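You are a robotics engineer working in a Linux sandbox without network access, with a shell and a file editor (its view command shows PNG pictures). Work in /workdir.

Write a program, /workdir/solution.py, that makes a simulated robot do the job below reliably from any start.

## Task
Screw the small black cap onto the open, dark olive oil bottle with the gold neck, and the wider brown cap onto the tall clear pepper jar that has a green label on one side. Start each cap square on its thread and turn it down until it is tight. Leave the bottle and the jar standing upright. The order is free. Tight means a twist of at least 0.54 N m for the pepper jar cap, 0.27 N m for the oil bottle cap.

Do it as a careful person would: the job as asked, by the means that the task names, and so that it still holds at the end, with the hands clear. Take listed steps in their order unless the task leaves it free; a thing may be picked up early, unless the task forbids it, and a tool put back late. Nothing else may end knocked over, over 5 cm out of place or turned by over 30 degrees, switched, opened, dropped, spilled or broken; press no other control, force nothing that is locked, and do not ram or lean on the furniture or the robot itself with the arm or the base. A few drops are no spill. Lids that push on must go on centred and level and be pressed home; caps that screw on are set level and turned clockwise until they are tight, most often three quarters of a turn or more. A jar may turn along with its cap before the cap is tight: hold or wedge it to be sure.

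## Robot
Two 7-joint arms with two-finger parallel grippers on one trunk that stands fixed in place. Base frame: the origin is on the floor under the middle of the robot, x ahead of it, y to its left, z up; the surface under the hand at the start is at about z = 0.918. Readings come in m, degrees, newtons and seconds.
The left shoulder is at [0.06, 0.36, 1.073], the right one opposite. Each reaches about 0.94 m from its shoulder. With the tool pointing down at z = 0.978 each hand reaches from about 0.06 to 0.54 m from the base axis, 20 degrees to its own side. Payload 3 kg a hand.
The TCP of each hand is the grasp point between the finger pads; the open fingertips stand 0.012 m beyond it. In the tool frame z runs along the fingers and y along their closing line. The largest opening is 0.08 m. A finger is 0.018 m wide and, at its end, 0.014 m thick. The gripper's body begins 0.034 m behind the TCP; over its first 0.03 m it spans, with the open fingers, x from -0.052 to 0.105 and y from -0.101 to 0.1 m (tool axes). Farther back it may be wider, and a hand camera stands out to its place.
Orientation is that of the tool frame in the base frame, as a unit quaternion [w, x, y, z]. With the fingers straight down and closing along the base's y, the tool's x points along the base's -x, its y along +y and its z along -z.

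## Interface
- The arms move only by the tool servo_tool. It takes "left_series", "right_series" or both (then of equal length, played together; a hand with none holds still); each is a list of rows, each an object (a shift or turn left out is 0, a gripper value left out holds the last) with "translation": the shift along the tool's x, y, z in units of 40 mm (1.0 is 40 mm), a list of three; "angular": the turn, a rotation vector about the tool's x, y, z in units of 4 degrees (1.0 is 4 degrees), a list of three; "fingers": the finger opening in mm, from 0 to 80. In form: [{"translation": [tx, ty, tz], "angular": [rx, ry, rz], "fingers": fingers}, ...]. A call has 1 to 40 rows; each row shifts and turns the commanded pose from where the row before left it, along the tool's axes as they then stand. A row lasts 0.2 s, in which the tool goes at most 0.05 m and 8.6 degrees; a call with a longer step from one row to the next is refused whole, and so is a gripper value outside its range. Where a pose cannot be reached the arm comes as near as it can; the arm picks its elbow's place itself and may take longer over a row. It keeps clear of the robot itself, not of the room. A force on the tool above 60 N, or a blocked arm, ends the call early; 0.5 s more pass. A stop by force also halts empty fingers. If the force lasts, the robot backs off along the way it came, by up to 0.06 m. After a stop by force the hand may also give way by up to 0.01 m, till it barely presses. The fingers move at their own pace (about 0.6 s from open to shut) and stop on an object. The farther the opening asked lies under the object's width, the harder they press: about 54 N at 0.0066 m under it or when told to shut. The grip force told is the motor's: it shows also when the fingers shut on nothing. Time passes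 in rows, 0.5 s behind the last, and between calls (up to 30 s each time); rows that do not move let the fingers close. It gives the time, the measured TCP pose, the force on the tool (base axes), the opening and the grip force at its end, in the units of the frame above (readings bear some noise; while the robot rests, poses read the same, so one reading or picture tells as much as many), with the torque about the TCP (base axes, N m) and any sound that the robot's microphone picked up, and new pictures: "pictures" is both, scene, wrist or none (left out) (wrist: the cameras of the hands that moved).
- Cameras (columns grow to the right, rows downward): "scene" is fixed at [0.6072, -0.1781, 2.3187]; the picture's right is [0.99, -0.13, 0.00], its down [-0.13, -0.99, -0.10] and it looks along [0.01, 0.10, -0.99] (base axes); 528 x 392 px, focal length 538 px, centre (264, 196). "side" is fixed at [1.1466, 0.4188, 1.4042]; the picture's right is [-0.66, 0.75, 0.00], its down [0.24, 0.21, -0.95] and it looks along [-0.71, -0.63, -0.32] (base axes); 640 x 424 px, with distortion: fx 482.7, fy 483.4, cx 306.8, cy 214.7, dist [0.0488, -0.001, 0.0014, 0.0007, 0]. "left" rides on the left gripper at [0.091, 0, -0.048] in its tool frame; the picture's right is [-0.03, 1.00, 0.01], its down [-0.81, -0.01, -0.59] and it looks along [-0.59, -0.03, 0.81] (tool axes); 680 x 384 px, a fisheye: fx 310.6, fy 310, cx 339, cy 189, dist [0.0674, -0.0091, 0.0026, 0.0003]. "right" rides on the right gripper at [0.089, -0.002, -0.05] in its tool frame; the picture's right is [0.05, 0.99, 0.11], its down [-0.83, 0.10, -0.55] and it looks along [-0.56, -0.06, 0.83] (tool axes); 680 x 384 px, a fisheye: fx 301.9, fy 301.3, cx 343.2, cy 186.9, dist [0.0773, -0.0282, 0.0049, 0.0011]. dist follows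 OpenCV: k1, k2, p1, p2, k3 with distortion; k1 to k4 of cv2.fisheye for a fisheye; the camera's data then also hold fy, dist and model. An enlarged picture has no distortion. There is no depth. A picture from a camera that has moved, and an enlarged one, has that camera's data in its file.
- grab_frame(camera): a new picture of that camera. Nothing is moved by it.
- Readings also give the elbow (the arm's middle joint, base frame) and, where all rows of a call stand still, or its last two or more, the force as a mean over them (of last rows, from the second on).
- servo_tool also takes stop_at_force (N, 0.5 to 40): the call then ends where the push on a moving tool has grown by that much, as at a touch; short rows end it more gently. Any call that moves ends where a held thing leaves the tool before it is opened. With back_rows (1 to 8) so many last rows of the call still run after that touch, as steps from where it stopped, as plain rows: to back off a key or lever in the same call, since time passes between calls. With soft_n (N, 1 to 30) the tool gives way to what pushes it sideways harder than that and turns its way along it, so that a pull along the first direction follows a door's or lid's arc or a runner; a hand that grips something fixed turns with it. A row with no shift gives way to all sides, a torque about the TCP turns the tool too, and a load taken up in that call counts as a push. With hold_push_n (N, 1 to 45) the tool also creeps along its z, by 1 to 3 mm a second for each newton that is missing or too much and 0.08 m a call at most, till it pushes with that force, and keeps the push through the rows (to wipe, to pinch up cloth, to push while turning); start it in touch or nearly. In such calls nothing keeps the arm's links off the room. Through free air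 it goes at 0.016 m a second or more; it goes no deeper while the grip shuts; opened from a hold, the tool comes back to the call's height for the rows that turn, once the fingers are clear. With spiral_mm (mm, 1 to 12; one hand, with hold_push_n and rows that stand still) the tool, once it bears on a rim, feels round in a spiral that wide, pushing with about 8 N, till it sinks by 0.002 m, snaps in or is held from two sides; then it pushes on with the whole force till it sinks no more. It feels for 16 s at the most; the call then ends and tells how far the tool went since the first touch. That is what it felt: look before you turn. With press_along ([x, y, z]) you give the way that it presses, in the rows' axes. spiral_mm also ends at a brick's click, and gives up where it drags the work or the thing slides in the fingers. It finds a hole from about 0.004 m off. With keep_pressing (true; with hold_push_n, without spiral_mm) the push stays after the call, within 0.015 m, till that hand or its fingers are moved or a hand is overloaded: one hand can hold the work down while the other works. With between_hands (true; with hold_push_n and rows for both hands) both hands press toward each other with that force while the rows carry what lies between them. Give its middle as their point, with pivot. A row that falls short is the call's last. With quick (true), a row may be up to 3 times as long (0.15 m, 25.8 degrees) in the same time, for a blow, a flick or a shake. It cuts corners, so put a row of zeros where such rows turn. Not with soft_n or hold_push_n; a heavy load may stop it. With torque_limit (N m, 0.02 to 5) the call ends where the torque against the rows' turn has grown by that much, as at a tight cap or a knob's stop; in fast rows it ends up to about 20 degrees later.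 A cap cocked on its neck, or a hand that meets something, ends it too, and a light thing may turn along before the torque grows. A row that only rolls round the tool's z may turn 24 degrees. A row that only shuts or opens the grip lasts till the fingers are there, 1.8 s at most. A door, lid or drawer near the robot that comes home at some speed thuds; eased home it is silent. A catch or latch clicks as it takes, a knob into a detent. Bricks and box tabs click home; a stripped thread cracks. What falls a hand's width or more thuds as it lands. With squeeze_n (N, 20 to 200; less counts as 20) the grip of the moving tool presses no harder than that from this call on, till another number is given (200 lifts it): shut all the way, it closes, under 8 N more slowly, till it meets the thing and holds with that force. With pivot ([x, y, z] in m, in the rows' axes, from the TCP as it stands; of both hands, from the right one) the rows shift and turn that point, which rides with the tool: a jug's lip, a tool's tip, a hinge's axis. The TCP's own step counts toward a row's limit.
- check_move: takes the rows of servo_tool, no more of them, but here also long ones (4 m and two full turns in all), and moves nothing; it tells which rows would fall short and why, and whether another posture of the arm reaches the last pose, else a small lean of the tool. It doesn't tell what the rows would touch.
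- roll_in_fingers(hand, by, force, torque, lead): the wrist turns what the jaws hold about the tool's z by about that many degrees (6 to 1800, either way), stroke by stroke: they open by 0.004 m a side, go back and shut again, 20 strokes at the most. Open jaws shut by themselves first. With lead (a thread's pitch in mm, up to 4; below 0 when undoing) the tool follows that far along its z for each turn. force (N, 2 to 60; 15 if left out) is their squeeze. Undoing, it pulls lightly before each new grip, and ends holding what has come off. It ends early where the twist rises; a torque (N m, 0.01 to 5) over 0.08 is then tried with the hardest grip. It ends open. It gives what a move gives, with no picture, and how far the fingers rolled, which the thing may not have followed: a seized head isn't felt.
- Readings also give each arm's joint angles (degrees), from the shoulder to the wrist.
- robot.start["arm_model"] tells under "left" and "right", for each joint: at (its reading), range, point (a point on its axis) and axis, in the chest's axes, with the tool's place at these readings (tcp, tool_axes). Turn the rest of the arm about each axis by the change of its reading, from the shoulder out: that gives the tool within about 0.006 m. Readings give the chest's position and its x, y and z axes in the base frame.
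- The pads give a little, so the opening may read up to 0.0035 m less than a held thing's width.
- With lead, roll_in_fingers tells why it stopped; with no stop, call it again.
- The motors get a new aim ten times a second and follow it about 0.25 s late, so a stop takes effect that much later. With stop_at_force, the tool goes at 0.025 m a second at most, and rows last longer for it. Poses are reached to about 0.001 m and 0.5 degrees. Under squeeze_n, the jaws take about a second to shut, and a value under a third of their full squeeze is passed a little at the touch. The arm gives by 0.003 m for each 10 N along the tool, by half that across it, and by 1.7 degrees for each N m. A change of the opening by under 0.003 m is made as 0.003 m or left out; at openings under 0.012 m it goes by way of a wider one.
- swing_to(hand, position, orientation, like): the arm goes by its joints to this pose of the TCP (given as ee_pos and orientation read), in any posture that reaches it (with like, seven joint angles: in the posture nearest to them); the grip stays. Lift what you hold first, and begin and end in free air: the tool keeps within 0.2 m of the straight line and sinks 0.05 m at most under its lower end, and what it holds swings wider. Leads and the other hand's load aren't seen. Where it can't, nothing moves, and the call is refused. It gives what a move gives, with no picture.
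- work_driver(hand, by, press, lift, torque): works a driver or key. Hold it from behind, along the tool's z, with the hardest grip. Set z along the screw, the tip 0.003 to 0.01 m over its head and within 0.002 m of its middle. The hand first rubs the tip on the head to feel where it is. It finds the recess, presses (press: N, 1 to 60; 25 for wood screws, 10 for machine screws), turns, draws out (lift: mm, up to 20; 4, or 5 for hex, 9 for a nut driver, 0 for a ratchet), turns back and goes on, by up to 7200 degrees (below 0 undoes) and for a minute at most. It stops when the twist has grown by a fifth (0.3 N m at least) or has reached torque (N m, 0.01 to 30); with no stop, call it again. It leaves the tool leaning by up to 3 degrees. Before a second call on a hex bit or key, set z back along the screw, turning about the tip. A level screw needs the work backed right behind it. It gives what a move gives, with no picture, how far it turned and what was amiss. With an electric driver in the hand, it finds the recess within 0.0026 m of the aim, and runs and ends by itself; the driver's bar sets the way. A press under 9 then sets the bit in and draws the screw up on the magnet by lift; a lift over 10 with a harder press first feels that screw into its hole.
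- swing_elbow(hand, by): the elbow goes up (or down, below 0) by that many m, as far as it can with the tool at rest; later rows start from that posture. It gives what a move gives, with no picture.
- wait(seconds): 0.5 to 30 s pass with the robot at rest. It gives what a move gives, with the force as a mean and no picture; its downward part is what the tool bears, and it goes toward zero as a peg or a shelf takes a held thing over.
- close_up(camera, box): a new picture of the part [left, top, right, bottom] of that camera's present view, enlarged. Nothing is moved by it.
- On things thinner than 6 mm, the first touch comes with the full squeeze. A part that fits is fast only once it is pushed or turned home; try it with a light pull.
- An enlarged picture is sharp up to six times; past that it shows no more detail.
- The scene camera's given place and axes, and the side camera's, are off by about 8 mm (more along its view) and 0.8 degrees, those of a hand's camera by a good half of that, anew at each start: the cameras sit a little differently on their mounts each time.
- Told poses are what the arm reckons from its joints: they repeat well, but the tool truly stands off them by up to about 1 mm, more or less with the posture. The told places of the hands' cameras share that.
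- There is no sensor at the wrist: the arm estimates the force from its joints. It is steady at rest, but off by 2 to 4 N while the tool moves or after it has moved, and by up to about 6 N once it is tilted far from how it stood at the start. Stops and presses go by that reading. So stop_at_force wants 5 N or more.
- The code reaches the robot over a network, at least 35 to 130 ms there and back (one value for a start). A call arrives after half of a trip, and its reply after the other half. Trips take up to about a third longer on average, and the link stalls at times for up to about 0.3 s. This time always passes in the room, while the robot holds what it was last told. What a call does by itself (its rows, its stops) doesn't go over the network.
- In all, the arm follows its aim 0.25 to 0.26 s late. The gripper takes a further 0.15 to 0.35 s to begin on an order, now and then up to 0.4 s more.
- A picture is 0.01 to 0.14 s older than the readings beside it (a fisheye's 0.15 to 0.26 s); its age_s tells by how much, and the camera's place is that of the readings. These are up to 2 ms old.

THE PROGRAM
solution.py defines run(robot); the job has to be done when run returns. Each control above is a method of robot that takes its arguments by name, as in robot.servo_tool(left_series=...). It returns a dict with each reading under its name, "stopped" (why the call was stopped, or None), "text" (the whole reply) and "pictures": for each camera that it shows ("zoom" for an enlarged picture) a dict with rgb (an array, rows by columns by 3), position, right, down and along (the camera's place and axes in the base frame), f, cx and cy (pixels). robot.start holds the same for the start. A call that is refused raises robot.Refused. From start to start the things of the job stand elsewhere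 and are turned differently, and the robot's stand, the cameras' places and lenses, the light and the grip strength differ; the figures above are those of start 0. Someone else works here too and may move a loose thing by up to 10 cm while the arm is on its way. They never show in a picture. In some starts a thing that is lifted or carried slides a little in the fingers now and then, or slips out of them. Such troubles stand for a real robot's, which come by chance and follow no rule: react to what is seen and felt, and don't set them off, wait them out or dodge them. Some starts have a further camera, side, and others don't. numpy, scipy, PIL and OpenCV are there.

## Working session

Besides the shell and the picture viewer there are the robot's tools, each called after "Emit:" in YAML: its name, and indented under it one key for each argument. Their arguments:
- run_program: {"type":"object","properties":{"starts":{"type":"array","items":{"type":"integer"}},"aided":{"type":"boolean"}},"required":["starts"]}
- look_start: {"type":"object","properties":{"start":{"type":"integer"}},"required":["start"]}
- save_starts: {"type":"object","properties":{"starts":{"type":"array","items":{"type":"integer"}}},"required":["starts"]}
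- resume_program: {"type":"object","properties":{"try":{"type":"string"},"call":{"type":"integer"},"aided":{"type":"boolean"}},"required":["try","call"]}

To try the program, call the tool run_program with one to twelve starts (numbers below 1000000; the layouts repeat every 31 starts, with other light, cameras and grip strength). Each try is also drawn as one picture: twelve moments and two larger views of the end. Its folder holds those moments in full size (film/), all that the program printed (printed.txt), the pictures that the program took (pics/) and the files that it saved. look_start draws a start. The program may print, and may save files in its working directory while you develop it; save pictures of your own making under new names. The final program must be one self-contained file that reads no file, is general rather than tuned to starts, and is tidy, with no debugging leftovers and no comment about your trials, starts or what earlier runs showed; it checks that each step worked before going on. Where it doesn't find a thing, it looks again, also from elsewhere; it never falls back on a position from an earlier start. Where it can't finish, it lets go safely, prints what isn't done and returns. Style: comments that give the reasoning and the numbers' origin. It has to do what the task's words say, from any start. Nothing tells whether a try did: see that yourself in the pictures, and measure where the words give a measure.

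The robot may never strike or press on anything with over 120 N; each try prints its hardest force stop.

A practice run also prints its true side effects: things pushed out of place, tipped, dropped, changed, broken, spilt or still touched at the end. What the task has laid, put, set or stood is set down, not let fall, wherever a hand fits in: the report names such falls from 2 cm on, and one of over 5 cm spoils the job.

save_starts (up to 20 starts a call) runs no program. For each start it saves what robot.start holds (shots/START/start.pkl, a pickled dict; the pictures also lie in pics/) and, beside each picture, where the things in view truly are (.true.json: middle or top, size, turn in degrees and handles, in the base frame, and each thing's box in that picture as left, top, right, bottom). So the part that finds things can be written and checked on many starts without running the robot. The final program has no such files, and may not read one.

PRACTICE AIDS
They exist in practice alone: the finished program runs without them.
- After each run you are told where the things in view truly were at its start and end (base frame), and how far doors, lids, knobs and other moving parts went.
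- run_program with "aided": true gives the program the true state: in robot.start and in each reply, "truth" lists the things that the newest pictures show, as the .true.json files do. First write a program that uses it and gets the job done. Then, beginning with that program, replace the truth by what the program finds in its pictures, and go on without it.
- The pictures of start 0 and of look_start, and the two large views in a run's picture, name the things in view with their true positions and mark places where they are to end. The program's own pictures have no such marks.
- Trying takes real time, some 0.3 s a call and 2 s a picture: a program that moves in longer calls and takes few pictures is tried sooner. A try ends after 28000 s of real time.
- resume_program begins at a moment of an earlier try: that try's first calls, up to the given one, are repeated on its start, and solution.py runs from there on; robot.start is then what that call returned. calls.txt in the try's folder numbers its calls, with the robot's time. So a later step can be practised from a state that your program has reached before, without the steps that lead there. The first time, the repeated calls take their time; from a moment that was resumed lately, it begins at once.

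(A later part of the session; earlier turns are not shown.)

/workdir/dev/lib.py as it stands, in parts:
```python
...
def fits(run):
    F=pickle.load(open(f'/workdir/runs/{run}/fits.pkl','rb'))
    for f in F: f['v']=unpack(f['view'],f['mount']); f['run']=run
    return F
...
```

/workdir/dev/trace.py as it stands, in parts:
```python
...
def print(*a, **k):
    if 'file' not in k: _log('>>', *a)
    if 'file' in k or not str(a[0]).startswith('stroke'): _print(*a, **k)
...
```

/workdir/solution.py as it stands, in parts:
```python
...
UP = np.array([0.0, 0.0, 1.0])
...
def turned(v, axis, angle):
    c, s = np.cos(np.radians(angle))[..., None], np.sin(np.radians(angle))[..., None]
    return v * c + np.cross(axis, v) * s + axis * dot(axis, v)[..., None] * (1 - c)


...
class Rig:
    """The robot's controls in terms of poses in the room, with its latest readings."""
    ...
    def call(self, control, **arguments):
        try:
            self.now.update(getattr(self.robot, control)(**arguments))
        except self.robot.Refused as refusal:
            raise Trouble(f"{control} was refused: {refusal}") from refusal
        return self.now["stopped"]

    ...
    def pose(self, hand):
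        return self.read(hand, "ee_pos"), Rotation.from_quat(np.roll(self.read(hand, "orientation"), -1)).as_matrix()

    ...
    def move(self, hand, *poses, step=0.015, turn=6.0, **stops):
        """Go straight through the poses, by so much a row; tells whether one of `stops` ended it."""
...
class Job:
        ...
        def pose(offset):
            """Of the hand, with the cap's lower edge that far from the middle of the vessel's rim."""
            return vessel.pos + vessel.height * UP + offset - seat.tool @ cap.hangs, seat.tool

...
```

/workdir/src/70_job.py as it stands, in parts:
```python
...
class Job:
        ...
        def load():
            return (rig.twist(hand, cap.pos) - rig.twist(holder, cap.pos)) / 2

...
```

```bash
cd /workdir && cat src/37_calibrate.py src/40_room.py; cat dev/trace.py dev/lib.py dev/lg.sh dev/pecks.py
```

```text
# ---------------------------------------------------------------------------------------------
# Calibration
# ---------------------------------------------------------------------------------------------

class Pads(Thing):
    """The dark pads of the wide open fingers, in the tool frame: outer edge, rear edge and tip."""

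    def __init__(self):
        super().__init__("finger pads", (0.0091, 0.0495, 0, 0.0097))

    def outline(self, eye):
        (x, y, _, tip), rear = self.solids[0], -0.0049
        return np.vstack([part for s in (1, -1) for part in (
            line((x, s * y, rear + 0.001), (x, s * y, tip - 0.001), (0, -s, 0), DARK, 6),
            line((x - 0.003, s * y, rear), (0.001 - x, s * y, rear), (0, -s, 0), DARK, 6),
            line((x, s * 0.042, tip), (x, s * y, tip), -UP, DARK, 4))])


def calibrate(views):
    """Find how both cameras truly sit on their hands, and correct the views by it.

    The arm's poses are good to 1 mm but the mounts only to 5 mm and 0.5 degrees.  Rays to the
    same feature from two poses must meet, which fixes each camera's turn and, roughly, its place;
    the finger pads in its pictures then fix the place to 0.2 mm.
    """
    sift = cv2.SIFT_create(1500, contrastThreshold=0.015)
    found = []
    for view in views:
        grey = cv2.cvtColor(view.rgb, cv2.COLOR_RGB2GRAY)
        mask = cv2.erode((view.free > 0.9).astype(np.uint8), np.ones((9, 9)))
        keys, codes = sift.detectAndCompute(np.sqrt(grey * 255.0).astype(np.uint8), mask)
        # SIFT doubles the picture first, which shifts its key points by a quarter pixel.
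        found.append((view.local_rays(np.array([k.pt for k in keys]).reshape(-1, 2) - 0.25), codes))
    pairs = []
    for (i, (rays_i, codes_i)), (j, (rays_j, codes_j)) in itertools.combinations(enumerate(found), 2):
        if min(len(rays_i), len(rays_j)) > 2 and norm(views[i].pos - views[j].pos) > 0.04:
            pairs += [(i, j, rays_i[m.queryIdx], rays_j[m.trainIdx])
                      for m, second in cv2.BFMatcher().knnMatch(codes_i, codes_j, 2)
                      if m.distance < 0.75 * second.distance]
    if len(pairs) < 100:
        raise Trouble("the hand cameras show too little to be calibrated")
    first, second, ray_a, ray_b = map(np.array, zip(*pairs))

    def meet(mounts):
        for view in views:
            view.remount(mounts.reshape(2, 6)[HANDS.index(view.hand)])
        pos, axes = np.array([v.pos for v in views]), np.array([v.axes for v in views])
        a, b = dot(axes[first], ray_a[:, None]), dot(axes[second], ray_b[:, None])
        base, n = pos[second] - pos[first], np.cross(a, b)
        miss = dot(base, n) / np.hypot(norm(np.cross(base, a)), norm(np.cross(base, b)))
        depth = dot(np.cross(base, b), n) / (dot(n, n) + 1e-12)
        return miss, depth

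    def costs(mounts):
        miss = meet(mounts)[0][good] / scale
        off = [view.pos + view.axes @ tcps[view.hand] - view.hand_pose[0] for view in views if view.hand in tcps]
        return np.r_[miss / (1 + miss ** 2) ** 0.25, mounts / spread, np.ravel(off) / 5e-5]

    spread = np.tile([0.005] * 3 + [0.008] * 3, 2)
    mounts, tcps = np.zeros(12), {}  # tcps: where each camera sees its TCP, in its own axes
    for scale in (0.008, 0.003, 0.001, 0.001):  # radians; a pixel is about 0.003
        miss, depth = meet(mounts)
        good = (abs(miss) < 4 * scale) & (depth > 0.08)
        for hand in HANDS if scale < 0.002 else ():
            own = [view.in_tool_frame() for view in views if view.hand == hand]
            tcp, _, share = Pads().fit(own, np.zeros(3), 0, 0.01)
            if share > 0.6:
                tcps[hand] = np.mean([(tcp - view.pos) @ view.axes for view in own], 0)
        mounts = least_squares(costs, mounts, x_scale=spread).x
    meet(mounts)
    return dict(zip(HANDS, mounts.reshape(2, 6)))


# ---------------------------------------------------------------------------------------------
# The room.  Its surfaces are too plain for ordinary stereo, but their edges can be matched.
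# ---------------------------------------------------------------------------------------------

def edge_field(view):
    """For each pixel the way (in the room) in which it gets brighter, with length 1 on an edge and
    0 off it; and rays and ways of the edge pixels alone."""
    shade = np.log(cv2.GaussianBlur(view.rgb.astype(np.float32), (0, 0), 1.0) + 30)
    gx, gy = (cv2.Sobel(shade, -1, *order) / 8 for order in ((1, 0), (0, 1)))
    channel = (gx ** 2 + gy ** 2).argmax(-1)[..., None]
    gx, gy = (np.take_along_axis(g, channel, -1) for g in (gx, gy))
    steep = np.hypot(gx, gy)[..., 0]
    rays = view.rays(vec(*np.indices(steep.shape)[::-1])).astype(np.float32)
    ways = unit(gx * np.gradient(rays, axis=1) + gy * np.gradient(rays, axis=0))
    crest = (steep / (cv2.dilate(steep, np.ones((5, 5))) + 0.006)) ** 2  # 0.006: the grain's share
    field = np.dstack([ways * crest[..., None], np.ones_like(steep)]) * view.free[..., None]
    edges = cv2.Canny(np.int16(gx * 4000), np.int16(gy * 4000), 50, 100, L2gradient=True) * view.free > 250
    return field, rays[edges], ways[edges]


def edge_points(views):
    """Points on the room's edges: along each edge pixel's ray, the depth at which the nine nearest
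    views show an edge that runs the same way."""
    fields = [edge_field(view) for view in views]
    depths = 1 / np.linspace(1 / 1.3, 1 / 0.16, 240, dtype=np.float32)  # steps of about a pixel
    found, finders = [], []
    for number, (view, (_, rays, ways)) in enumerate(zip(views, fields)):
        rays, ways = rays[::3], ways[::3]
        ray, depth = np.nonzero(abs(view.pos[2] + rays[:, 2:] * depths - 1.05) < 0.3)
        points, way = np.float32(view.pos) + rays[ray] * depths[depth, None], ways[ray]
        agree, seen = np.zeros((2, len(ray)), np.float32)
        for other in np.argsort([norm(v.pos - view.pos) for v in views])[1:10]:
            shown = sample(fields[other][0], views[other].project(points))
            agree += np.maximum(dot(shown[:, :3], way), 0) ** 2
            seen += shown[:, 3]
        score = np.zeros((len(rays), len(depths)), np.float32)
        score[ray, depth] = agree / (seen + 2)
        best = score.argmax(1)
        rival = np.where(abs(np.arange(len(depths)) - best[:, None]) > 5, score, 0).max(1)
        sure = score.max(1) > np.maximum(0.13, rival / 0.7)
        found.append(view.pos + rays[sure] * depths[best[sure], None])
        finders += [number] * sure.sum()
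    points = np.vstack(found)
    # Chance matches scatter: keep what four views put within 12 mm, and no lone specks of that.
    _, near = cKDTree(points).query(points, 24, distance_upper_bound=0.012)
    points = points[(np.diff(np.sort(np.r_[finders, -1][near]), prepend=-1) > 0).sum(1) >= 4]
    return points[cKDTree(points).query(points, [20])[0][:, 0] < 0.05]


class Room:
    """What stands on the counter, as a map of heights, and where the counter is bare."""
    CELL = 0.01
    CELLS = vec(*np.mgrid[0:130, -100:100], 0) * CELL  # all that the arms can reach

    def __init__(self, views, points, counter, things):
        self.counter, self.things = counter, things
        self.cells = self.CELLS + counter * UP
        points = points[np.min([thing.distance(points) for thing in things], 0) > 0.02]
        points = points[(points[:, 2] > counter - 0.03) & (abs(points[:, :2] - (0.72, 0)) < (0.56, 0.98)).all(1)]
        tops = np.full(self.cells.shape[:2], -1.0)
        np.maximum.at(tops, self.cell(points), points[:, 2] - counter)
        self.heights = np.where(tops > 0.02, tops, 0)  # lower points are the counter's own edges
        levels = np.arange(62) * self.CELL
        self.gaps = ndimage.distance_transform_edt((levels > self.heights[..., None] + self.CELL / 2)
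                                                   | (self.heights == 0)[..., None], self.CELL)
        # Bare counter has the colour that lies round the things, and no edge parts it from them.
        shown = np.array([sample(view.soft, view.project(self.cells)) for view in views])
        shown = np.ma.masked_where(np.repeat(shown[..., 3:] < 0.99, 3, -1), np.log(shown[..., :3] + 10))
        beside = np.min([norm(self.cells - thing.pos) for thing in things], 0) < 0.15
        beside &= ndimage.distance_transform_edt(self.heights == 0) > 3
        change = np.ma.median(shown - np.ma.median(shown[:, beside], 1)[:, None, None], 0).filled(9)
        plain = (abs(change.mean(-1)) < 0.4) & (np.ptp(change, axis=-1) < 0.14)
        patches, _ = ndimage.label(plain & (ndimage.distance_transform_edt(tops < -0.5) > 1.5))
        bare = np.isin(patches, patches[beside & (patches > 0)])
        self.bare = ndimage.distance_transform_edt(bare, self.CELL)  # how far it goes on all round

    def cell(self, points):
        return tuple(np.round((points - self.cells[0, 0])[..., :2].T / self.CELL).astype(int))

    def distance(self, points, but=()):
        """From the points to whatever stands on the counter."""
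        gaps = ndimage.map_coordinates(self.gaps, np.moveaxis(points - self.cells[0, 0], -1, 0) / self.CELL,
                                       order=1, mode="nearest")
        return np.min([gaps] + [thing.distance(points) for thing in self.things if thing not in but], 0)

    def ways(self, vessel, lift):
        """The cost of carrying the vessel to each cell with its foot that high, and a function that
        gives the way to a place.  Ways keep off what is higher, and more so off what the hand could
        strike."""
        heights = self.heights.copy()
        for thing in self.things:
            if thing is not vessel and not (thing is vessel.cap and vessel.capped):
                under = norm((self.cells - thing.pos)[..., :2]) < thing.radius
                heights[under] = np.maximum(heights[under], thing.height)
        gap = ndimage.distance_transform_edt(heights < lift - SLIDE, self.CELL) - vessel.radius
        tall = ndimage.distance_transform_edt(heights < lift + 0.18, self.CELL)
        start = self.cell(vessel.pos)
        toll = 1 + (0.025 / np.maximum(gap, 0.004)) ** 2 + (0.1 / np.maximum(tall, 0.02)) ** 2
        toll = np.where(gap < min(0.006, gap[start] - 0.002), 1e6, toll).ravel()
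        number = np.arange(toll.size).reshape(gap.shape)
        steps = [step for step in itertools.product((-1, 0, 1), repeat=2) if any(step)]
        source = np.tile(number[1:-1, 1:-1].ravel(), 8)
        target = np.concatenate([np.roll(number, step, (0, 1))[1:-1, 1:-1].ravel() for step in steps])
        length = np.repeat(norm(np.array(steps)) * self.CELL, len(source) // 8)
        graph = sparse.csr_matrix((toll[target] * length, (source, target)), (toll.size,) * 2)
        cost, before = dijkstra(graph, indices=number[start], return_predecessors=True)

        def way(place):
            chain = [number[self.cell(place)]]
            while before[chain[-1]] >= 0:
                chain.append(before[chain[-1]])
            points = np.vstack([vessel.pos, self.cells.reshape(-1, 3)[chain[-2:0:-1]], place])
            middle = ndimage.gaussian_filter1d(points, 1.5, axis=0, mode="nearest")[2:-2:3]
            return np.vstack([vessel.pos, middle, place])

        return cost.reshape(gap.shape), way




# ======================= DEV ONLY =======================
import pickle, time, traceback, os
np.set_printoptions(precision=4, suppress=True, linewidth=200)
_LOG = open('log.txt', 'w'); _T0 = time.time(); _TRUTH = {}; _N = [0]; _FITS = []; _RIG = []
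_NAMES = {'oil bottle': 'olive oil bottle', 'pepper jar': 'pepper jar', 'black cap': 'oil bottle cap', 'brown cap': 'pepper jar cap'}
def _log(*a): print('%4.0f' % (time.time() - _T0), *a, file=_LOG, flush=True)
_call = Rig.call
def _call2(self, control, **a):
    _RIG[:] = [self]
    r = _call(self, control, **a); _N[0] += 1
    if control == 'grab_frame' or a.get('pictures'):
        _TRUTH.clear()
        for t in self.now.get('truth', []): _TRUTH[t['name']] = t
    if control in ('servo_tool', 'swing_to'):
        h = a.get('hand') or ('left' if 'left_series' in a else 'right'); o = OTHER[h]
        extra = [l for l in self.now['text'].split('\n') if not l.startswith(('left', 'right', 't:', 'chest'))]
        _log('  #%d t%.0f' % (_N[0], self.now['t']), control[:5], h[0], len(a.get(h + '_series', [])), {k: round(v, 2) for k, v in a.items() if k in ('stop_at_force', 'torque_limit')} or '',
             self.read(h, 'ee_pos'), 'yaw %.1f' % bearing(self.pose(h)[1][:, 1]), 'F', self.now[h + '_ft_force'], 'Tz', self.now[h + '_torque'][2], 'oF', self.now[o + '_ft_force'], 'oTz', self.now[o + '_torque'][2],
             'gap', self.now[h + '_finger_gap'], self.now[h + '_gripper_force'],
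             'dq %.0f' % abs(self.read(h, 'joint angles') - a['like']).max() if 'like' in a else '', self.read(h, 'joint angles').round().tolist() if r and 'blocked' in r else '', r or '', ' '.join(extra)[:200])
    return r
Rig.call = _call2
_vinit = View.__init__
def _vinit2(self, picture, *a): _vinit(self, picture, *a); self.picture = picture
View.__init__ = _vinit2
def _pack(v): return dict(picture={k: x for k, x in v.picture.items() if k != 'rgb'}, hand=v.hand, pose=v.hand_pose, png=cv2.imencode('.png', np.dstack([v.rgb, np.uint8(v.free * 255 + .5)]))[1])
_cal = calibrate
def calibrate(views):
    m = _cal(views); _log('mounts', m)
    pickle.dump(dict(views=[_pack(v) for v in views], mounts=m), open('survey%d.pkl' % _N[0], 'wb'))
    return m
_fit = Thing.fit; _depth = [0]
def _err(self, r):
    t = _TRUTH.get(_NAMES.get(self.name))
    return '' if not t else 'ERR %s yaw %.1f tilt %s' % (((r[0] - np.r_[t['centre'][:2], t['foot_top_z'][0]]) * 1000).round(1), wrap(r[1] - t['yaw']), t['tilt'])
def _fit2(self, views, pos, yaw, *a, **k):
    r = _fit(self, views, pos, yaw, *a, **k)
    if not _depth[0]:
        _log('fit', self.name, len(views), r[0], 'moved', ((r[0] - pos) * 1000).round(1), 'yaw %.1f share %.2f' % r[1:3], _err(self, r))
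        if len(views) < 5:
            _FITS.append(dict(name=self.name, view=_pack(views[-1]), mount=_RIG[0].mounts[views[-1].hand], pos=pos, yaw=yaw, out=r, truth=dict(_TRUTH), n=_N[0], pose=_RIG[0].pose(views[-1].hand), gap=_RIG[0].read(views[-1].hand, 'finger_gap')))
    return r
Thing.fit = _fit2
_locate = Thing.locate
def _locate2(self, *a, **k):
    _depth[0] += 1; r = _locate(self, *a, **k); _depth[0] -= 1
    _log('locate', self.name, r[0], 'yaw %.1f share %.2f' % r[1:3], _err(self, r)); return r
Thing.locate = _locate2
_risen = Thing.risen
def _risen2(self, view, pos, rises):
    _depth[0] += 1; r = _risen(self, view, pos, rises); sh = self.fit([view], r, self.yaw, .0003)[2]; _depth[0] -= 1
    _log('fit risen', self.name, r, 'moved', ((r - pos) * 1000).round(1), 'share %.2f' % sh, _err(self, (r, self.yaw)))
    _FITS.append(dict(name=self.name, view=_pack(view), mount=_RIG[0].mounts[view.hand], pos=pos, yaw=self.yaw, out=(r, self.yaw, sh), truth=dict(_TRUTH), n=_N[0], pose=_RIG[0].pose(view.hand), gap=_RIG[0].read(view.hand, 'finger_gap')))
    return r
Thing.risen = _risen2
def _g(o): return '[%s y%.0f p%.0f f%d h%.3f c%.1f %s]' % (o.hand[0], wrap(o.yaw), o.pitch, o.flip, o.offset[2], o.cost, getattr(o, 'stroke', '')) if isinstance(o, Options) else getattr(o, 'name', o if np.ndim(o) == 0 else o[-1])
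def _wrap(name):
    f = getattr(Job, name)
    def g(self, *a, **k):
        _log('==', name.upper(), *[_g(x) for x in a]); r = f(self, *a, **k)
        if name == 'survey': pickle.dump((self.planner.room.heights, self.planner.room.bare, self.planner.room.counter, [(t.pos, t.yaw) for t in self.planner.room.things]), open('room%d.pkl' % _N[0], 'wb'))
        return r
    setattr(Job, name, g)
for _n in ('survey', 'take', 'carry', 'seat', 'tighten', 'put_back', 'withdraw', 'lay_down'): _wrap(_n)
_tinit = Trouble.__init__
def _tinit2(self, *a): _tinit(self, *a); _log('!! TROUBLE', *a)
Trouble.__init__ = _tinit2
_print = print
def print(*a, **k):
    if 'file' not in k: _log('>>', *a)
    if 'file' in k or not str(a[0]).startswith('stroke'): _print(*a, **k)
_run = run
def run(robot):
    try: _run(robot)
    except Exception: print(traceback.format_exc()[-900:])
    pickle.dump(_FITS, open('fits.pkl', 'wb')); print('calls', _N[0], 'real %.0f' % (time.time() - _T0))
import glob,pickle,json,sys,time
for f in sorted(glob.glob('/workdir/src/*.py')): exec(compile(open(f).read(),f,'exec'))
sys.path.insert(0,'/workdir/dev')
from sheet import sheet,truth
np.set_printoptions(precision=4,suppress=True,linewidth=200)
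STARTS=[0,1,2,3,4,5,6,7,8,9,10,11,12,14,17,18,19,20,21,22,24,25,27,29]
def survey(s):
    d=pickle.load(open(glob.glob(f'/workdir/runs/01[45]_start{s}/survey.pkl')[0],'rb')); V=[]
    for r in d:
        sp=[body(h,np.array(r[h+'_joint angles'])) for h in HANDS]
        for h in HANDS:
            v=View(r['pictures'][h],h,(np.array(r[h+'_ee_pos']),Rotation.from_quat(np.roll(r[h+'_orientation'],-1)).as_matrix())); v.hide(np.vstack([c for c,_ in sp]),np.concatenate([x for _,x in sp])+0.003); V.append(v)
    return V
def calibrated(s):
    V=survey(s); M=pickle.load(open('/workdir/out/mounts.pkl','rb'))[s]
    for v in V: v.remount(M[v.hand])
    return V
NAMES = {'oil bottle': 'olive oil bottle', 'pepper jar': 'pepper jar', 'black cap': 'oil bottle cap', 'brown cap': 'pepper jar cap'}
def unpack(p,mount):
    im=cv2.imdecode(p['png'],-1); v=View(dict(p['picture'],rgb=im[...,:3]),p['hand'],p.get('pose')); v.free[:]=im[...,3]/255; v.remount(mount); return v
def make(name): 
    b,j=Bottle(),Jar(); return {t.name:t for t in (b,j,b.cap,j.cap)}[name]
def fits(run):
    F=pickle.load(open(f'/workdir/runs/{run}/fits.pkl','rb'))
    for f in F: f['v']=unpack(f['view'],f['mount']); f['run']=run
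    return F
def overlay(v,items,k=2):
    im=cv2.resize(v.rgb,None,fx=k,fy=k,interpolation=cv2.INTER_CUBIC)
    m=cv2.resize(v.free,None,fx=k,fy=k)>0.5; im[m^(cv2.erode(m.astype(np.uint8),np.ones((3,3)))>0)]=(0,0,255)
    for t,pos,yaw,col in items:
        for p in v.project(t.in_view(v,pos,yaw)[0]): cv2.circle(im,(int((p[0]+.5)*k),int((p[1]+.5)*k)),1,col,-1)
    return im
def tpos(t): return np.r_[t['centre'][:2],t['foot_top_z'][0]]
def surveys(run):
    out=[]
    for f in sorted(glob.glob(f'/workdir/runs/{run}/survey*.pkl'),key=lambda f:int(f.split('survey')[1][:-4])):
        d=pickle.load(open(f,'rb')); out.append(([unpack(p,d['mounts'][p['hand']]) for p in d['views']],d['mounts']))
    return out
def orbit(s):
    V,M=surveys(f'020_start{s}')[0]; O=pickle.load(open(f'/workdir/runs/020_start{s}/orbit.pkl','rb'))
    for o in O: o['v']=unpack(o['view'],M[o['view']['hand']])
    return V,M,O

def fill_poses(V,O):
    "older saves lack the hand's pose: derive it from the camera's told pose"
    for h in HANDS:
        own=[o for o in O if o['v'].hand==h]
        t=np.mean([(o['pose'][0]-o['v'].told[0])@o['v'].told[1] for o in own],0); R=Rotation.from_matrix([o['v'].told[1].T@o['pose'][1] for o in own]).mean().as_matrix()
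        for v in V+[o['v'] for o in own]:
            if v.hand==h: v.hand_pose=(v.told[0]+v.told[1]@t,v.told[1]@R)
def orbits():
    R=pickle.load(open('/workdir/out/orbit_mounts.pkl','rb'))
    for s in (2,0,9):
        V,M,O=orbit(s); fill_poses(V,O); N=[o['v'] for o in O]
        for v in V+N: v.remount(R[s][v.hand])
        T={}
        for o in O: T.update(o['truth'])
        yield s,V,N,T

def room_of(run,k=0):
    "rebuild a planner from a run's saved room"
    f=sorted(glob.glob(f'/workdir/runs/{run}/room*.pkl'),key=lambda f:int(f.split('room')[1][:-4]))[k]
    heights,bare,counter,places=pickle.load(open(f,'rb')); b,j=Bottle(),Jar(); T=[b,j,b.cap,j.cap]
    for t,(p,y) in zip(T,places): t.put(p,y); t.home=(p,y)
    r=Room.__new__(Room); r.counter,r.things,r.heights,r.bare=counter,T,heights,bare; r.cells=Room.CELLS+counter*UP
    levels=np.arange(62)*.01
    r.gaps=ndimage.distance_transform_edt((levels>heights[...,None]+.005)|(heights==0)[...,None],.01)
    return Planner(r),T
#!/bin/bash
# brief log: steps, troubles, fits
grep -E '==|!!|fit|locate|stopped|leant|crack|thud|left the' runs/$1/log.txt | sed 's/oF \[[^]]*\]//; s/np.float64//' | cut -c1-${2:-150}
# every touch at seating: where the cap truly was against the vessel afterwards
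import sys,glob,pickle,re,numpy as np
NAMES = {'oil bottle': ('olive oil bottle','oil bottle cap'), 'pepper jar': ('pepper jar','pepper jar cap')}
for run in sorted(r.split('/')[-2] for a in sys.argv[1:] for r in glob.glob(f'/workdir/runs/{a}*/fits.pkl')):
    F=pickle.load(open(f'/workdir/runs/{run}/fits.pkl','rb')); txt=run; last=0
    for f in F:
        if f['name'] in NAMES and f['gap']<.07 and all(n in f['truth'] for n in NAMES[f['name']]):
            v,c=(f['truth'][n] for n in NAMES[f['name']]); air=c['foot_top_z'][0]-v['foot_top_z'][1]
            if -.005<air<.04:
                a=np.array(v['centre'][:2])-f['view']['picture']['position'][:2]; a/=np.linalg.norm(a); d=(np.array(c['centre'])-v['centre'])[:2]*1000
                txt+=(' | '+f['name'][:3] if air>.018 else '')+' (%.1f %.1f%s)'%(d@a,d@[-a[1],a[0]],' t%d'%c['tilt'] if c['tilt'] else '')
    print(txt)
```

```bash
cd /workdir && export OMP_NUM_THREADS=1 OPENBLAS_NUM_THREADS=1 && python dev/pecks.py 024 025; for s in 9 10 12; do echo == $s; sed 's/oF \[[^]]*\]//; s/np.float64//' runs/025_start$s/log.txt | awk '/SEAT oil/{c++} c==1' | head -48 | cut -c1-170; done | head -110
```

```text
024_start0 | oil (-1.4 -1.4) | pep (-2.2 0.1)
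024_start2 | oil (-3.1 -0.8) | pep (-0.9 0.4)
024_start6 | oil (-1.4 -0.3) | pep (-1.6 -1.6)
024_start9 | oil (-1.1 -1.7)
025_start1 | oil (-0.3 -1.0) | pep (-1.0 0.3 t1)
025_start10 | pep (-0.0 -1.0) | oil (0.0 -1.0) (0.0 0.0 t1) (1.0 0.0) (-0.1 2.0 t1) (1.9 2.1 t1) (-2.0 1.0 t1) (-0.0 1.0) (2.0 0.0) (-0.0 -1.0) | oil (2.2 -0.5) (0.2 -1.0) (-1.0 -0.3 t1)
025_start12 | pep (-2.0 0.3) | oil (1.0 -0.2) (1.0 -0.2) (0.3 2.0 t1) (-1.0 0.2 t1) (-2.2 -0.6 t1) (3.1 0.5 t1) (0.8 -1.2 t1) (-3.0 0.5 t1) (2.3 1.7) | oil (1.2 0.8 t1)
025_start13 | oil (0.7 0.7) | pep (0.0 0.0 t1)
025_start15 | oil (0.8 0.6) (1.4 -0.3) | pep (-0.5 -0.9)
025_start3 | oil (0.0 0.0) | pep (-0.1 -2.0)
025_start4 | oil (1.0 0.0 t1) | pep (-2.2 -0.1 t1)
025_start5 | oil (0.2 -1.0) | pep (-1.0 0.0)
025_start7 | oil (1.2 0.8) | pep (3.6 -2.0)
025_start8 | oil (-0.4 1.3) | pep (-2.0 0.9)
025_start9 | oil (0.8 0.6) (0.8 0.7) (2.8 -0.2) (-1.4 0.1) (0.8 0.7) (1.2 -1.6) (-2.1 0.9) (-1.3 2.9) (-1.8 -2.6) | oil (-0.5 0.9) | pep (-0.0 -1.0)
== 9
 310 == SEAT oil bottle
 314   #51 t129 swing l 0  [0.6736 0.143  1.033 ] yaw 163.7 F [0.2, 1.9, -1.5] Tz -0.17  oTz 0.02 gap 0.0296 46.5 dq 2   
 316   #52 t130 swing l 0  [0.6956 0.2376 1.1567] yaw 161.7 F [-0.1, 0.4, -2.1] Tz 0.0  oTz 0.21 gap 0.0296 45.6 dq 1   
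 319   #53 t132 swing l 0  [0.5617 0.2712 1.1708] yaw 150.2 F [1.4, 1.4, -2.1] Tz 0.0  oTz -0.05 gap 0.0296 46.2 dq 2   
 323   #54 t134 swing l 0  [0.4138 0.2835 1.23  ] yaw 135.2 F [1.2, 0.8, -2.8] Tz 0.06  oTz -0.08 gap 0.0296 46.4 dq 0   
 327 fit risen black cap [0.414  0.2835 1.213 ] moved [-0.2 -0.4  0. ] share 0.75 ERR [-0.  -0.5  1. ] yaw 162.0 tilt 0
 327 fit oil bottle 1 [0.3896 0.2614 0.913 ] moved [-0.6  1.1 -2.6] yaw -13.8 share 0.68 ERR [-0.4  0.4 -2. ] yaw -111.8 tilt 0
 329   #57 t137 servo l 3  [0.3898 0.2613 1.2001] yaw 134.7 F [1.1, 0.6, -1.1] Tz -0.04  oTz -0.14 gap 0.0296 45.9    
 332 fit risen black cap [0.39   0.2614 1.1833] moved [-0.2 -0.1  0. ] share 0.45 ERR [-0.  -0.6  1.3] yaw 163.0 tilt 0
 332 fit oil bottle 1 [0.3895 0.2612 0.9139] moved [-0.1 -0.2  1. ] yaw -13.8 share 0.68 ERR [-0.5  0.2 -1.1] yaw -111.8 tilt 0
 336   #60 t140 servo l 7 {'stop_at_force': 6} [0.3893 0.2614 1.1825] yaw 135.0 F [1.3, 0.1, -2.2] Tz 0.09  oTz -0.14 gap 0.0296 46.5    
 338   #61 t142 servo l 2 {'stop_at_force': 6} [0.3896 0.2614 1.1782] yaw 135.0 F [0.6, 0.6, -1.2] Tz 0.04  oTz -0.12 gap 0.0296 46.0    
 339   #62 t142 servo l 1 {'stop_at_force': 6} [0.3894 0.2614 1.1763] yaw 135.0 F [0.9, 0.7, -1.2] Tz -0.04  oTz -0.15 gap 0.0296 46.0    
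 341   #63 t143 servo l 7 {'stop_at_force': 6} [0.3897 0.2615 1.1754] yaw 135.0 F [1.7, 1.2, -2.3] Tz 0.1  oTz 0.03 gap 0.0296 46.8   stopped in row 3 (left hand): the fo
 342   #64 t144 servo l 1  [0.3896 0.2615 1.1833] yaw 135.0 F [1.1, 1.8, -3.8] Tz 0.16  oTz 0.03 gap 0.0296 46.1    
 345 fit risen oil bottle [0.3897 0.2614 0.914 ] moved [0.2 0.2 0. ] share 0.61 ERR [-0.3  0.4 -1. ] yaw -111.8 tilt 0
 347   #67 t146 servo l 1 {'stop_at_force': 6} [0.3907 0.2618 1.1822] yaw 135.2 F [2.2, 0.4, -3.1] Tz 0.03  oTz 0.03 gap 0.0296 45.9    
 349   #68 t147 servo l 2 {'stop_at_force': 6} [0.3903 0.2619 1.179 ] yaw 135.2 F [1.8, -0.2, -1.8] Tz 0.06  oTz 0.01 gap 0.0296 46.1    
 350   #69 t148 servo l 2 {'stop_at_force': 6} [0.3906 0.2629 1.176 ] yaw 134.7 F [1.8, 0.6, -2.2] Tz 0.05  oTz 0.06 gap 0.0296 45.9    
 353   #70 t150 servo l 7 {'stop_at_force': 6} [0.3913 0.263  1.1755] yaw 134.7 F [2.2, 0.9, -1.7] Tz 0.02  oTz 0.0 gap 0.0296 45.9   stopped in row 2 (left hand): the fo
 354   #71 t150 servo l 1  [0.3913 0.2631 1.1836] yaw 134.7 F [1.9, 0.3, -2.1] Tz -0.07  oTz 0.0 gap 0.0296 45.5    
 357 fit risen oil bottle [0.3899 0.2616 0.914 ] moved [0.4 0.4 0.1] share 0.72 ERR [-0.1  0.6 -1. ] yaw -111.8 tilt 0
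 359   #74 t153 servo l 2 {'stop_at_force': 6} [0.3882 0.2603 1.182 ] yaw 135.0 F [0.7, 1.2, -1.8] Tz 0.07  oTz -0.01 gap 0.0296 46.2    
 361   #75 t154 servo l 2 {'stop_at_force': 6} [0.3886 0.2598 1.1786] yaw 135.0 F [0.5, 0.7, -2.3] Tz -0.03  oTz 0.0 gap 0.0296 45.9    
 362   #76 t155 servo l 1 {'stop_at_force': 6} [0.3889 0.2601 1.1758] yaw 135.0 F [1.2, 0.2, -2.1] Tz 0.04  oTz -0.01 gap 0.0296 46.2    
 364   #77 t156 servo l 7 {'stop_at_force': 6} [0.3888 0.2599 1.1753] yaw 135.0 F [1.0, 1.2, -2.6] Tz 0.02  oTz 0.05 gap 0.0296 45.2   stopped in row 3 (left hand): the f
 365   #78 t157 servo l 1  [0.3888 0.2598 1.1833] yaw 135.0 F [0.2, 2.7, -3.7] Tz 0.08  oTz 0.05 gap 0.0296 45.8    
 368 fit risen oil bottle [0.3895 0.2612 0.9139] moved [0. 0. 0.] share 0.00 ERR [-0.5  0.2 -1.1] yaw -111.8 tilt 0
 370   #81 t159 servo l 2 {'stop_at_force': 6} [0.3895 0.2629 1.1822] yaw 135.0 F [1.4, 1.2, -2.5] Tz 0.03  oTz 0.03 gap 0.0296 46.2    
 371   #82 t160 servo l 2 {'stop_at_force': 6} [0.3904 0.2631 1.179 ] yaw 135.1 F [0.6, -0.6, -1.8] Tz -0.01  oTz 0.01 gap 0.0296 46.1    
 373   #83 t161 servo l 2 {'stop_at_force': 6} [0.3898 0.2628 1.1757] yaw 135.1 F [2.3, -0.2, -2.0] Tz -0.01  oTz -0.01 gap 0.0296 46.2    
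 375   #84 t162 servo l 7 {'stop_at_force': 6} [0.3897 0.2628 1.1755] yaw 135.1 F [0.0, -1.3, -1.9] Tz 0.07  oTz 0.03 gap 0.0296 45.9   stopped in row 3 (left hand): the 
 376   #85 t163 servo l 1  [0.3897 0.2629 1.1841] yaw 135.0 F [1.3, -0.1, -2.9] Tz -0.08  oTz 0.03 gap 0.0296 45.9    
 379 fit risen oil bottle [0.39   0.2623 0.914 ] moved [0.4 1.1 0. ] share 0.64 ERR [-0.   0.3 -1. ] yaw -111.8 tilt 0
 381   #88 t165 servo l 2 {'stop_at_force': 6} [0.3911 0.2617 1.1813] yaw 135.1 F [1.5, -0.3, -2.9] Tz -0.18  oTz 0.08 gap 0.0296 45.8    
 383   #89 t166 servo l 1 {'stop_at_force': 6} [0.3911 0.262  1.1786] yaw 134.8 F [1.8, 1.0, -1.9] Tz -0.01  oTz 0.06 gap 0.0296 46.0    
 384   #90 t167 servo l 1 {'stop_at_force': 6} [0.3917 0.2613 1.1764] yaw 134.8 F [0.9, 0.4, -1.7] Tz 0.08  oTz 0.07 gap 0.0296 46.0    
 386   #91 t168 servo l 7 {'stop_at_force': 6} [0.3916 0.2612 1.1755] yaw 134.8 F [0.2, 0.4, -1.1] Tz 0.07  oTz 0.04 gap 0.0296 45.7   stopped in row 2 (left hand): the f
 387   #92 t169 servo l 1  [0.3918 0.2612 1.1838] yaw 134.8 F [0.3, 0.9, -3.6] Tz 0.07  oTz 0.05 gap 0.0296 46.3    
 390 fit risen oil bottle [0.3898 0.2621 0.914 ] moved [0.2 0.9 0. ] share 0.62 ERR [-0.2  0.1 -1. ] yaw -111.8 tilt 0
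 392   #95 t171 servo l 2 {'stop_at_force': 6} [0.3882 0.2617 1.1818] yaw 135.3 F [0.6, 1.3, -2.6] Tz 0.19  oTz 0.08 gap 0.0296 45.8    
 393   #96 t172 servo l 2 {'stop_at_force': 6} [0.3875 0.2609 1.1793] yaw 134.7 F [0.0, 2.4, -1.4] Tz 0.27  oTz 0.11 gap 0.0296 46.4    
 395   #97 t173 servo l 2 {'stop_at_force': 6} [0.3881 0.2605 1.1757] yaw 135.1 F [0.3, 2.1, -1.8] Tz 0.15  oTz 0.11 gap 0.0296 45.4    
 397   #98 t174 servo l 7 {'stop_at_force': 6} [0.3881 0.261  1.1757] yaw 135.3 F [1.3, 1.0, -1.7] Tz -0.06  oTz 0.14 gap 0.0296 46.1   stopped in row 3 (left hand): the 
 399   #99 t175 servo l 1  [0.388  0.2607 1.1832] yaw 135.3 F [0.4, -0.4, -4.4] Tz 0.11  oTz 0.15 gap 0.0296 46.2    
 402 fit risen oil bottle [0.3895 0.2612 0.9139] moved [0. 0. 0.] share 0.00 ERR [-0.5 -0.8 -1.1] yaw -111.8 tilt 0
 404   #102 t178 servo l 1 {'stop_at_force': 6} [0.3876 0.2636 1.1823] yaw 134.9 F [1.3, 0.0, -2.4] Tz 0.02  oTz 0.04 gap 0.0296 46.3    
 407   #103 t180 servo l 2 {'stop_at_force': 6} [0.3884 0.2617 1.1785] yaw 134.7 F [0.5, -0.1, -1.0] Tz 0.01  oTz 0.04 gap 0.0296 45.7    
== 10
 799 == SEAT oil bottle
 804   #194 t448 swing l 0  [0.713  0.3911 1.1346] yaw 54.2 F [1.2, 0.0, -1.0] Tz -0.02  oTz 0.09 gap 0.0299 59.1 dq 1   
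 809   #195 t452 swing l 0  [0.701  0.1887 1.2338] yaw -90.1 F [0.7, 1.6, -0.5] Tz -0.02  oTz 0.1 gap 0.0299 59.4 dq 5   
 811 fit risen black cap [0.7014 0.1886 1.2171] moved [ 0.2 -0.  -0.3] share 0.85 ERR [ 0.4 -0.4  1.1] yaw -60.0 tilt 0
 811 fit oil bottle 1 [0.7199 0.1881 0.9112] moved [ 0.7 -0.2  0.6] yaw -38.1 share 0.73 ERR [0.9 0.1 1.2] yaw 39.9 tilt 0
 813   #198 t454 servo l 3  [0.7197 0.188  1.1984] yaw -90.1 F [-0.2, 1.1, -1.6] Tz 0.09  oTz -0.05 gap 0.0299 58.8    
 815 fit risen black cap [0.7199 0.1877 1.1814] moved [-0.3 -0.4  0. ] share 0.67 ERR [ 0.9 -1.3  0.4] yaw -60.0 tilt 0
 815 fit oil bottle 1 [0.7199 0.1877 0.9112] moved [-0.  -0.4 -0. ] yaw -38.1 share 0.73 ERR [ 0.9 -0.3  1.2] yaw 39.9 tilt 0
 818   #201 t458 servo l 7 {'stop_at_force': 6} [0.7199 0.1877 1.1787] yaw -90.0 F [0.3, -0.5, -0.2] Tz 0.22  oTz -0.02 gap 0.0299 58.4    
 819   #202 t459 servo l 1 {'stop_at_force': 6} [0.7197 0.1876 1.1757] yaw -90.0 F [1.3, -0.8, -0.9] Tz 0.15  oTz -0.02 gap 0.0299 59.2    
 820   #203 t459 servo l 1 {'stop_at_force': 6} [0.7206 0.1892 1.1732] yaw -90.0 F [0.5, -1.0, -0.4] Tz 0.24  oTz -0.02 gap 0.0299 59.2    
 822   #204 t461 servo l 7 {'stop_at_force': 6} [0.7203 0.1887 1.17  ] yaw -90.0 F [-0.2, 0.0, 0.3] Tz 0.13  oTz -0.03 gap 0.0299 59.1   stopped in row 4 (left hand): the
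 823   #205 t462 servo l 1  [0.7204 0.1889 1.1776] yaw -90.0 F [1.2, 2.7, 0.3] Tz -0.04  oTz -0.03 gap 0.0299 59.2    
 826 fit risen oil bottle [0.7201 0.1879 0.9111] moved [ 0.2  0.2 -0.1] share 0.70 ERR [ 1.1 -1.1  1.1] yaw 39.9 tilt 0
 827   #208 t464 servo l 1 {'stop_at_force': 6} [0.7185 0.1875 1.1785] yaw -90.0 F [0.6, 1.3, -0.6] Tz 0.15  oTz -0.13 gap 0.0299 58.7    
 828   #209 t464 servo l 1 {'stop_at_force': 6} [0.7185 0.1882 1.1768] yaw -90.0 F [-0.8, 1.6, -0.1] Tz 0.01  oTz -0.13 gap 0.0299 58.1    
 830   #210 t465 servo l 2 {'stop_at_force': 6} [0.7185 0.1886 1.1723] yaw -90.0 F [0.4, 2.3, -0.1] Tz 0.08  oTz -0.11 gap 0.0299 59.0    
 832   #211 t467 servo l 6 {'stop_at_force': 6} [0.7182 0.1885 1.1704] yaw -90.0 F [0.8, 2.0, -0.2] Tz 0.05  oTz -0.11 gap 0.0299 59.1   stopped in row 4 (left hand): the
 833   #212 t468 servo l 1  [0.7183 0.1885 1.178 ] yaw -90.0 F [0.6, 0.2, -2.9] Tz 0.18  oTz -0.11 gap 0.0299 59.0    
 836 fit risen oil bottle [0.72   0.188  0.9111] moved [ 0.1  0.2 -0.1] share 0.68 ERR [ 1.  -1.   1.1] yaw 39.9 tilt 0
 837   #215 t470 servo l 1 {'stop_at_force': 6} [0.7197 0.1877 1.1786] yaw -90.0 F [0.1, 1.1, -1.9] Tz 0.14  oTz -0.11 gap 0.0299 59.0    
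 838   #216 t470 servo l 1 {'stop_at_force': 6} [0.7197 0.1876 1.176 ] yaw -90.0 F [-0.4, 1.3, -2.0] Tz 0.24  oTz -0.12 gap 0.0299 58.8    
 839   #217 t471 servo l 2 {'stop_at_force': 6} [0.7198 0.1862 1.1727] yaw -90.0 F [0.3, 1.1, -1.3] Tz 0.21  oTz -0.12 gap 0.0299 58.9    
 841   #218 t473 servo l 7 {'stop_at_force': 6} [0.7198 0.1864 1.1702] yaw -90.0 F [1.2, 1.2, -0.1] Tz 0.1  oTz -0.11 gap 0.0299 58.4   stopped in row 4 (left hand): the 
 843   #219 t474 servo l 1  [0.72   0.1865 1.1782] yaw -89.6 F [-0.7, -1.3, -1.0] Tz 0.06  oTz -0.13 gap 0.0299 59.0    
 845 fit risen oil bottle [0.7201 0.1882 0.9111] moved [ 0.2  0.4 -0.1] share 0.71 ERR [ 1.1 -0.8  1.1] yaw 39.9 tilt 0
 847   #222 t476 servo l 1 {'stop_at_force': 6} [0.7191 0.1868 1.1792] yaw -90.2 F [-0.1, -0.9, -0.1] Tz 0.01  oTz -0.12 gap 0.0299 59.1    
 848   #223 t477 servo l 2 {'stop_at_force': 6} [0.7183 0.1879 1.1762] yaw -90.2 F [0.1, -0.5, 0.1] Tz 0.1  oTz -0.05 gap 0.0299 58.7    
 850   #224 t478 servo l 2 {'stop_at_force': 6} [0.7182 0.187  1.1723] yaw -89.8 F [0.7, 1.2, 0.2] Tz 0.06  oTz -0.05 gap 0.0299 58.9    
 852   #225 t479 servo l 6 {'stop_at_force': 6} [0.7178 0.186  1.1703] yaw -89.8 F [1.0, -0.4, 1.7] Tz 0.22  oTz -0.05 gap 0.0299 59.0   stopped in row 4 (left hand): the
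 853   #226 t480 servo l 1  [0.718  0.1863 1.178 ] yaw -89.8 F [0.2, 0.2, -0.8] Tz -0.01  oTz -0.05 gap 0.0299 58.4    
 856 fit risen oil bottle [0.7202 0.188  0.9111] moved [ 0.3  0.3 -0.1] share 0.67 ERR [ 1.2 -1.   1.1] yaw 39.9 tilt 0
 857   #229 t482 servo l 2 {'stop_at_force': 6} [0.7214 0.1878 1.1788] yaw -89.8 F [-0.9, -0.2, -0.6] Tz 0.08  oTz -0.07 gap 0.0299 59.6    
 858   #230 t483 servo l 1 {'stop_at_force': 6} [0.7216 0.1866 1.1757] yaw -90.3 F [0.4, -0.7, -1.0] Tz 0.17  oTz -0.07 gap 0.0299 59.0    
 860   #231 t484 servo l 1 {'stop_at_force': 6} [0.7217 0.187  1.1739] yaw -89.8 F [0.5, 0.0, -1.8] Tz 0.17  oTz -0.06 gap 0.0299 59.1    
 862   #232 t485 servo l 7 {'stop_at_force': 6} [0.7214 0.1872 1.1702] yaw -89.8 F [1.9, -0.3, 0.5] Tz 0.21  oTz -0.05 gap 0.0299 58.8   stopped in row 4 (left hand): the
 864   #233 t486 servo l 1  [0.7215 0.1873 1.1781] yaw -89.8 F [1.2, 1.2, 0.2] Tz -0.01  oTz -0.05 gap 0.0299 58.9    
 866 fit risen oil bottle [0.7202 0.1882 0.9111] moved [ 0.3  0.5 -0.1] share 0.66 ERR [ 1.2 -0.8  1.1] yaw 39.9 tilt 0
 868   #236 t488 servo l 2 {'stop_at_force': 6} [0.7172 0.1876 1.1796] yaw -90.3 F [1.3, 0.1, -1.9] Tz 0.19  oTz -0.04 gap 0.0299 59.2    
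 870   #237 t489 servo l 2 {'stop_at_force': 6} [0.7187 0.1862 1.1755] yaw -89.8 F [0.5, 0.6, -0.7] Tz 0.18  oTz -0.06 gap 0.0299 58.7    
 871   #238 t490 servo l 1 {'stop_at_force': 6} [0.7187 0.1878 1.1731] yaw -90.2 F [-0.2, -1.3, -0.5] Tz 0.11  oTz -0.03 gap 0.0299 59.2    
 873   #239 t491 servo l 7 {'stop_at_force': 6} [0.7184 0.1876 1.1703] yaw -90.2 F [0.4, 0.0, 0.3] Tz 0.13  oTz -0.03 gap 0.0299 59.2   stopped in row 4 (left hand): the 
 874   #240 t492 servo l 1  [0.7189 0.1878 1.1779] yaw -90.2 F [-0.3, -0.7, -2.0] Tz 0.07  oTz -0.03 gap 0.0299 59.0    
 877 fit risen oil bottle [0.7198 0.188  0.9111] moved [-0.1  0.3 -0.1] share 0.70 ERR [ 0.8 -1.   1.1] yaw 39.9 tilt 0
 878   #243 t494 servo l 1 {'stop_at_force': 6} [0.7168 0.1875 1.1791] yaw -89.9 F [-0.3, -0.2, -0.5] Tz 0.21  oTz 0.01 gap 0.0299 59.5    
 880   #244 t495 servo l 2 {'stop_at_force': 6} [0.7162 0.1885 1.1757] yaw -89.9 F [-1.1, 0.1, -0.4] Tz 0.16  oTz 0.01 gap 0.0299 59.0    
 881   #245 t496 servo l 1 {'stop_at_force': 6} [0.7174 0.1887 1.1731] yaw -89.9 F [-0.5, -0.6, 0.1] Tz 0.26  oTz 0.01 gap 0.0299 59.2    
 883   #246 t497 servo l 7 {'stop_at_force': 6} [0.7173 0.1883 1.1702] yaw -90.4 F [-0.1, 0.8, 1.5] Tz 0.14  oTz 0.0 gap 0.0299 58.7   stopped in row 4 (left hand): the f
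== 12
 552 == SEAT oil bottle
 554   #176 t296 swing l 0  [ 0.7075 -0.0807  1.0813] yaw -112.8 F [-1.9, -0.4, 0.0] Tz 0.03  oTz 0.07 gap 0.0304 32.2 dq 1   
 557   #177 t298 swing l 0  [0.7244 0.0053 1.1922] yaw -103.4 F [-2.3, 0.9, 0.0] Tz -0.02  oTz 0.17 gap 0.0304 32.5 dq 1   
 559   #178 t300 swing l 0  [0.6807 0.1165 1.2408] yaw -75.1 F [-2.1, -0.4, -0.5] Tz 0.11  oTz 0.11 gap 0.0304 31.5 dq 1   
 562 fit risen black cap [0.6805 0.1165 1.2255] moved [-0.4  0.2  0. ] share 0.56 ERR [0.5 0.5 0.5] yaw -77.0 tilt 0
 562 fit oil bottle 1 [0.6898 0.1193 0.915 ] moved [ 0.2 -0.  -0.4] yaw -8.8 share 0.65 ERR [-0.2  0.3  1. ] yaw -104.8 tilt 0
 565   #181 t303 servo l 3  [0.69   0.1197 1.2006] yaw -74.6 F [-1.7, -0.2, 0.6] Tz 0.03  oTz 0.09 gap 0.0304 31.9    
 568 fit risen black cap [0.6898 0.1199 1.1852] moved [0.1 0.1 0. ] share 0.65 ERR [0.8 0.9 1.2] yaw -78.0 tilt 0
 568 fit oil bottle 1 [0.6896 0.1191 0.9143] moved [-0.2 -0.2 -0.7] yaw -8.8 share 0.65 ERR [-0.4  0.1  0.3] yaw -104.8 tilt 0
 571   #184 t307 servo l 7 {'stop_at_force': 6} [0.6901 0.1199 1.1812] yaw -75.2 F [-1.5, 0.0, 0.6] Tz 0.26  oTz 0.09 gap 0.0304 32.2    
 572   #185 t308 servo l 2 {'stop_at_force': 6} [0.69   0.1177 1.177 ] yaw -75.2 F [-1.0, 0.0, 0.0] Tz 0.2  oTz 0.09 gap 0.0304 31.8    
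```

```bash
cd /workdir && sed -n 55,66p runs/025_start9/calls.txt | cut -c1-200; sed -n 197,206p runs/025_start10/calls.txt | cut -c1-200; ls dev; cat build.sh; python - <<'E'
import pickle
F=pickle.load(open('/workdir/runs/025_start9/fits.pkl','rb'))
for f in F:
    if 58<=f['n']<=67: print(f['n'],f['name'],[t for t in f['truth'].values() if 'oil' in t['name']])
E
```

```text
55 135.2 s wait
56 135.3 s grab_frame
57 136.8 s servo_tool
58 138.1 s wait
59 138.2 s grab_frame
60 140.4 s servo_tool
61 141.5 s servo_tool
62 142.3 s servo_tool
63 143.4 s servo_tool
64 144.2 s servo_tool
65 145.3 s wait
66 145.4 s grab_frame
197 452.9 s grab_frame
198 454.4 s servo_tool
199 455.4 s wait
200 455.5 s grab_frame
201 457.8 s servo_tool
202 458.6 s servo_tool
203 459.4 s servo_tool
204 460.8 s servo_tool
205 461.6 s servo_tool
206 462.7 s wait
base.py
e1.py
e2.py
e3.py
e4.py
e5.py
e5b.py
e6.py
e7.py
e8.py
kin.py
lg.sh
lib.py
orbit.py
pecks.py
sheet.py
slips.py
t1.py
t10.py
t11.py
t12.py
t13.py
t14.py
t15.py
t16.py
t17.py
t18.py
t19.py
t2.py
t20.py
t21.py
t22.py
t24.py
t25.py
t26.py
t27.py
t3.py
t4.py
t5.py
t6.py
t7.py
t8.py
t9.py
trace.py
zs.py
#!/bin/sh
cd /workdir; cat src/*.py > solution.py
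[ "$1" = trace ] && cat dev/trace.py >> solution.py
python -m py_compile solution.py; wc -l solution.py
59 black cap [{'name': 'olive oil bottle', 'centre': [0.39, 0.261, 1.036], 'size': [0.052, 0.052, 0.243], 'yaw': 98.0, 'tilt': 0, 'foot_top_z': [0.915, 1.158]}, {'name': 'oil bottle cap', 'centre': [0.39, 0.262, 1.192], 'size': [0.031, 0.03, 0.019], 'yaw': -163.0, 'tilt': 0, 'foot_top_z': [1.182, 1.202]}]
59 oil bottle [{'name': 'olive oil bottle', 'centre': [0.39, 0.261, 1.036], 'size': [0.052, 0.052, 0.243], 'yaw': 98.0, 'tilt': 0, 'foot_top_z': [0.915, 1.158]}, {'name': 'oil bottle cap', 'centre': [0.39, 0.262, 1.192], 'size': [0.031, 0.03, 0.019], 'yaw': -163.0, 'tilt': 0, 'foot_top_z': [1.182, 1.202]}]
66 oil bottle [{'name': 'olive oil bottle', 'centre': [0.39, 0.261, 1.036], 'size': [0.052, 0.052, 0.243], 'yaw': 98.0, 'tilt': 0, 'foot_top_z': [0.915, 1.158]}, {'name': 'oil bottle cap', 'centre': [0.39, 0.262, 1.175], 'size': [0.031, 0.03, 0.019], 'yaw': -162.0, 'tilt': 0, 'foot_top_z': [1.166, 1.185]}]
```

```bash
cd /workdir && cat > dev/e9.py <<'E'
def run(robot):
    rig=Rig(robot); h='left'; p0,R0=rig.pose(h)
    print('pitch',np.degrees(np.arcsin(-R0[2,2])))
    top=p0[2]+0.002
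    for yaw in (0,8,16):
        R=turned(R0.T,UP,yaw).T; out=[]
        for dx in (-.0014,-.0007,0,.0007,.0014):
            for dy in (-.0014,-.0007,0,.0007,.0014):
                a=np.r_[p0[:2]+(dx,dy),top]
                rig.move(h,(a+.003*UP,R),step=.005); rig.move(h,(a,R),step=.005)
                rig.move(h,(a-.008*UP,R),step=.003,stop_at_force=6)
                p=rig.pose(h)[0]; out.append(((p-p0)*1000).round(1).tolist())
                rig.move(h,(np.r_[p[:2],top+.002],R),step=.005)
        print(yaw,'IN',[o for o in out if o[2]<-4]); print('  OUT',[o for o in out if o[2]>=-4])
        rig.call('grab_frame',camera=h); print([(t['centre'],t['yaw'],t['tilt']) for t in rig.now['truth'] if 'oil' in t['name']])
E
cat src/*.py dev/e9.py > solution.py
```

```text
(no output)
```

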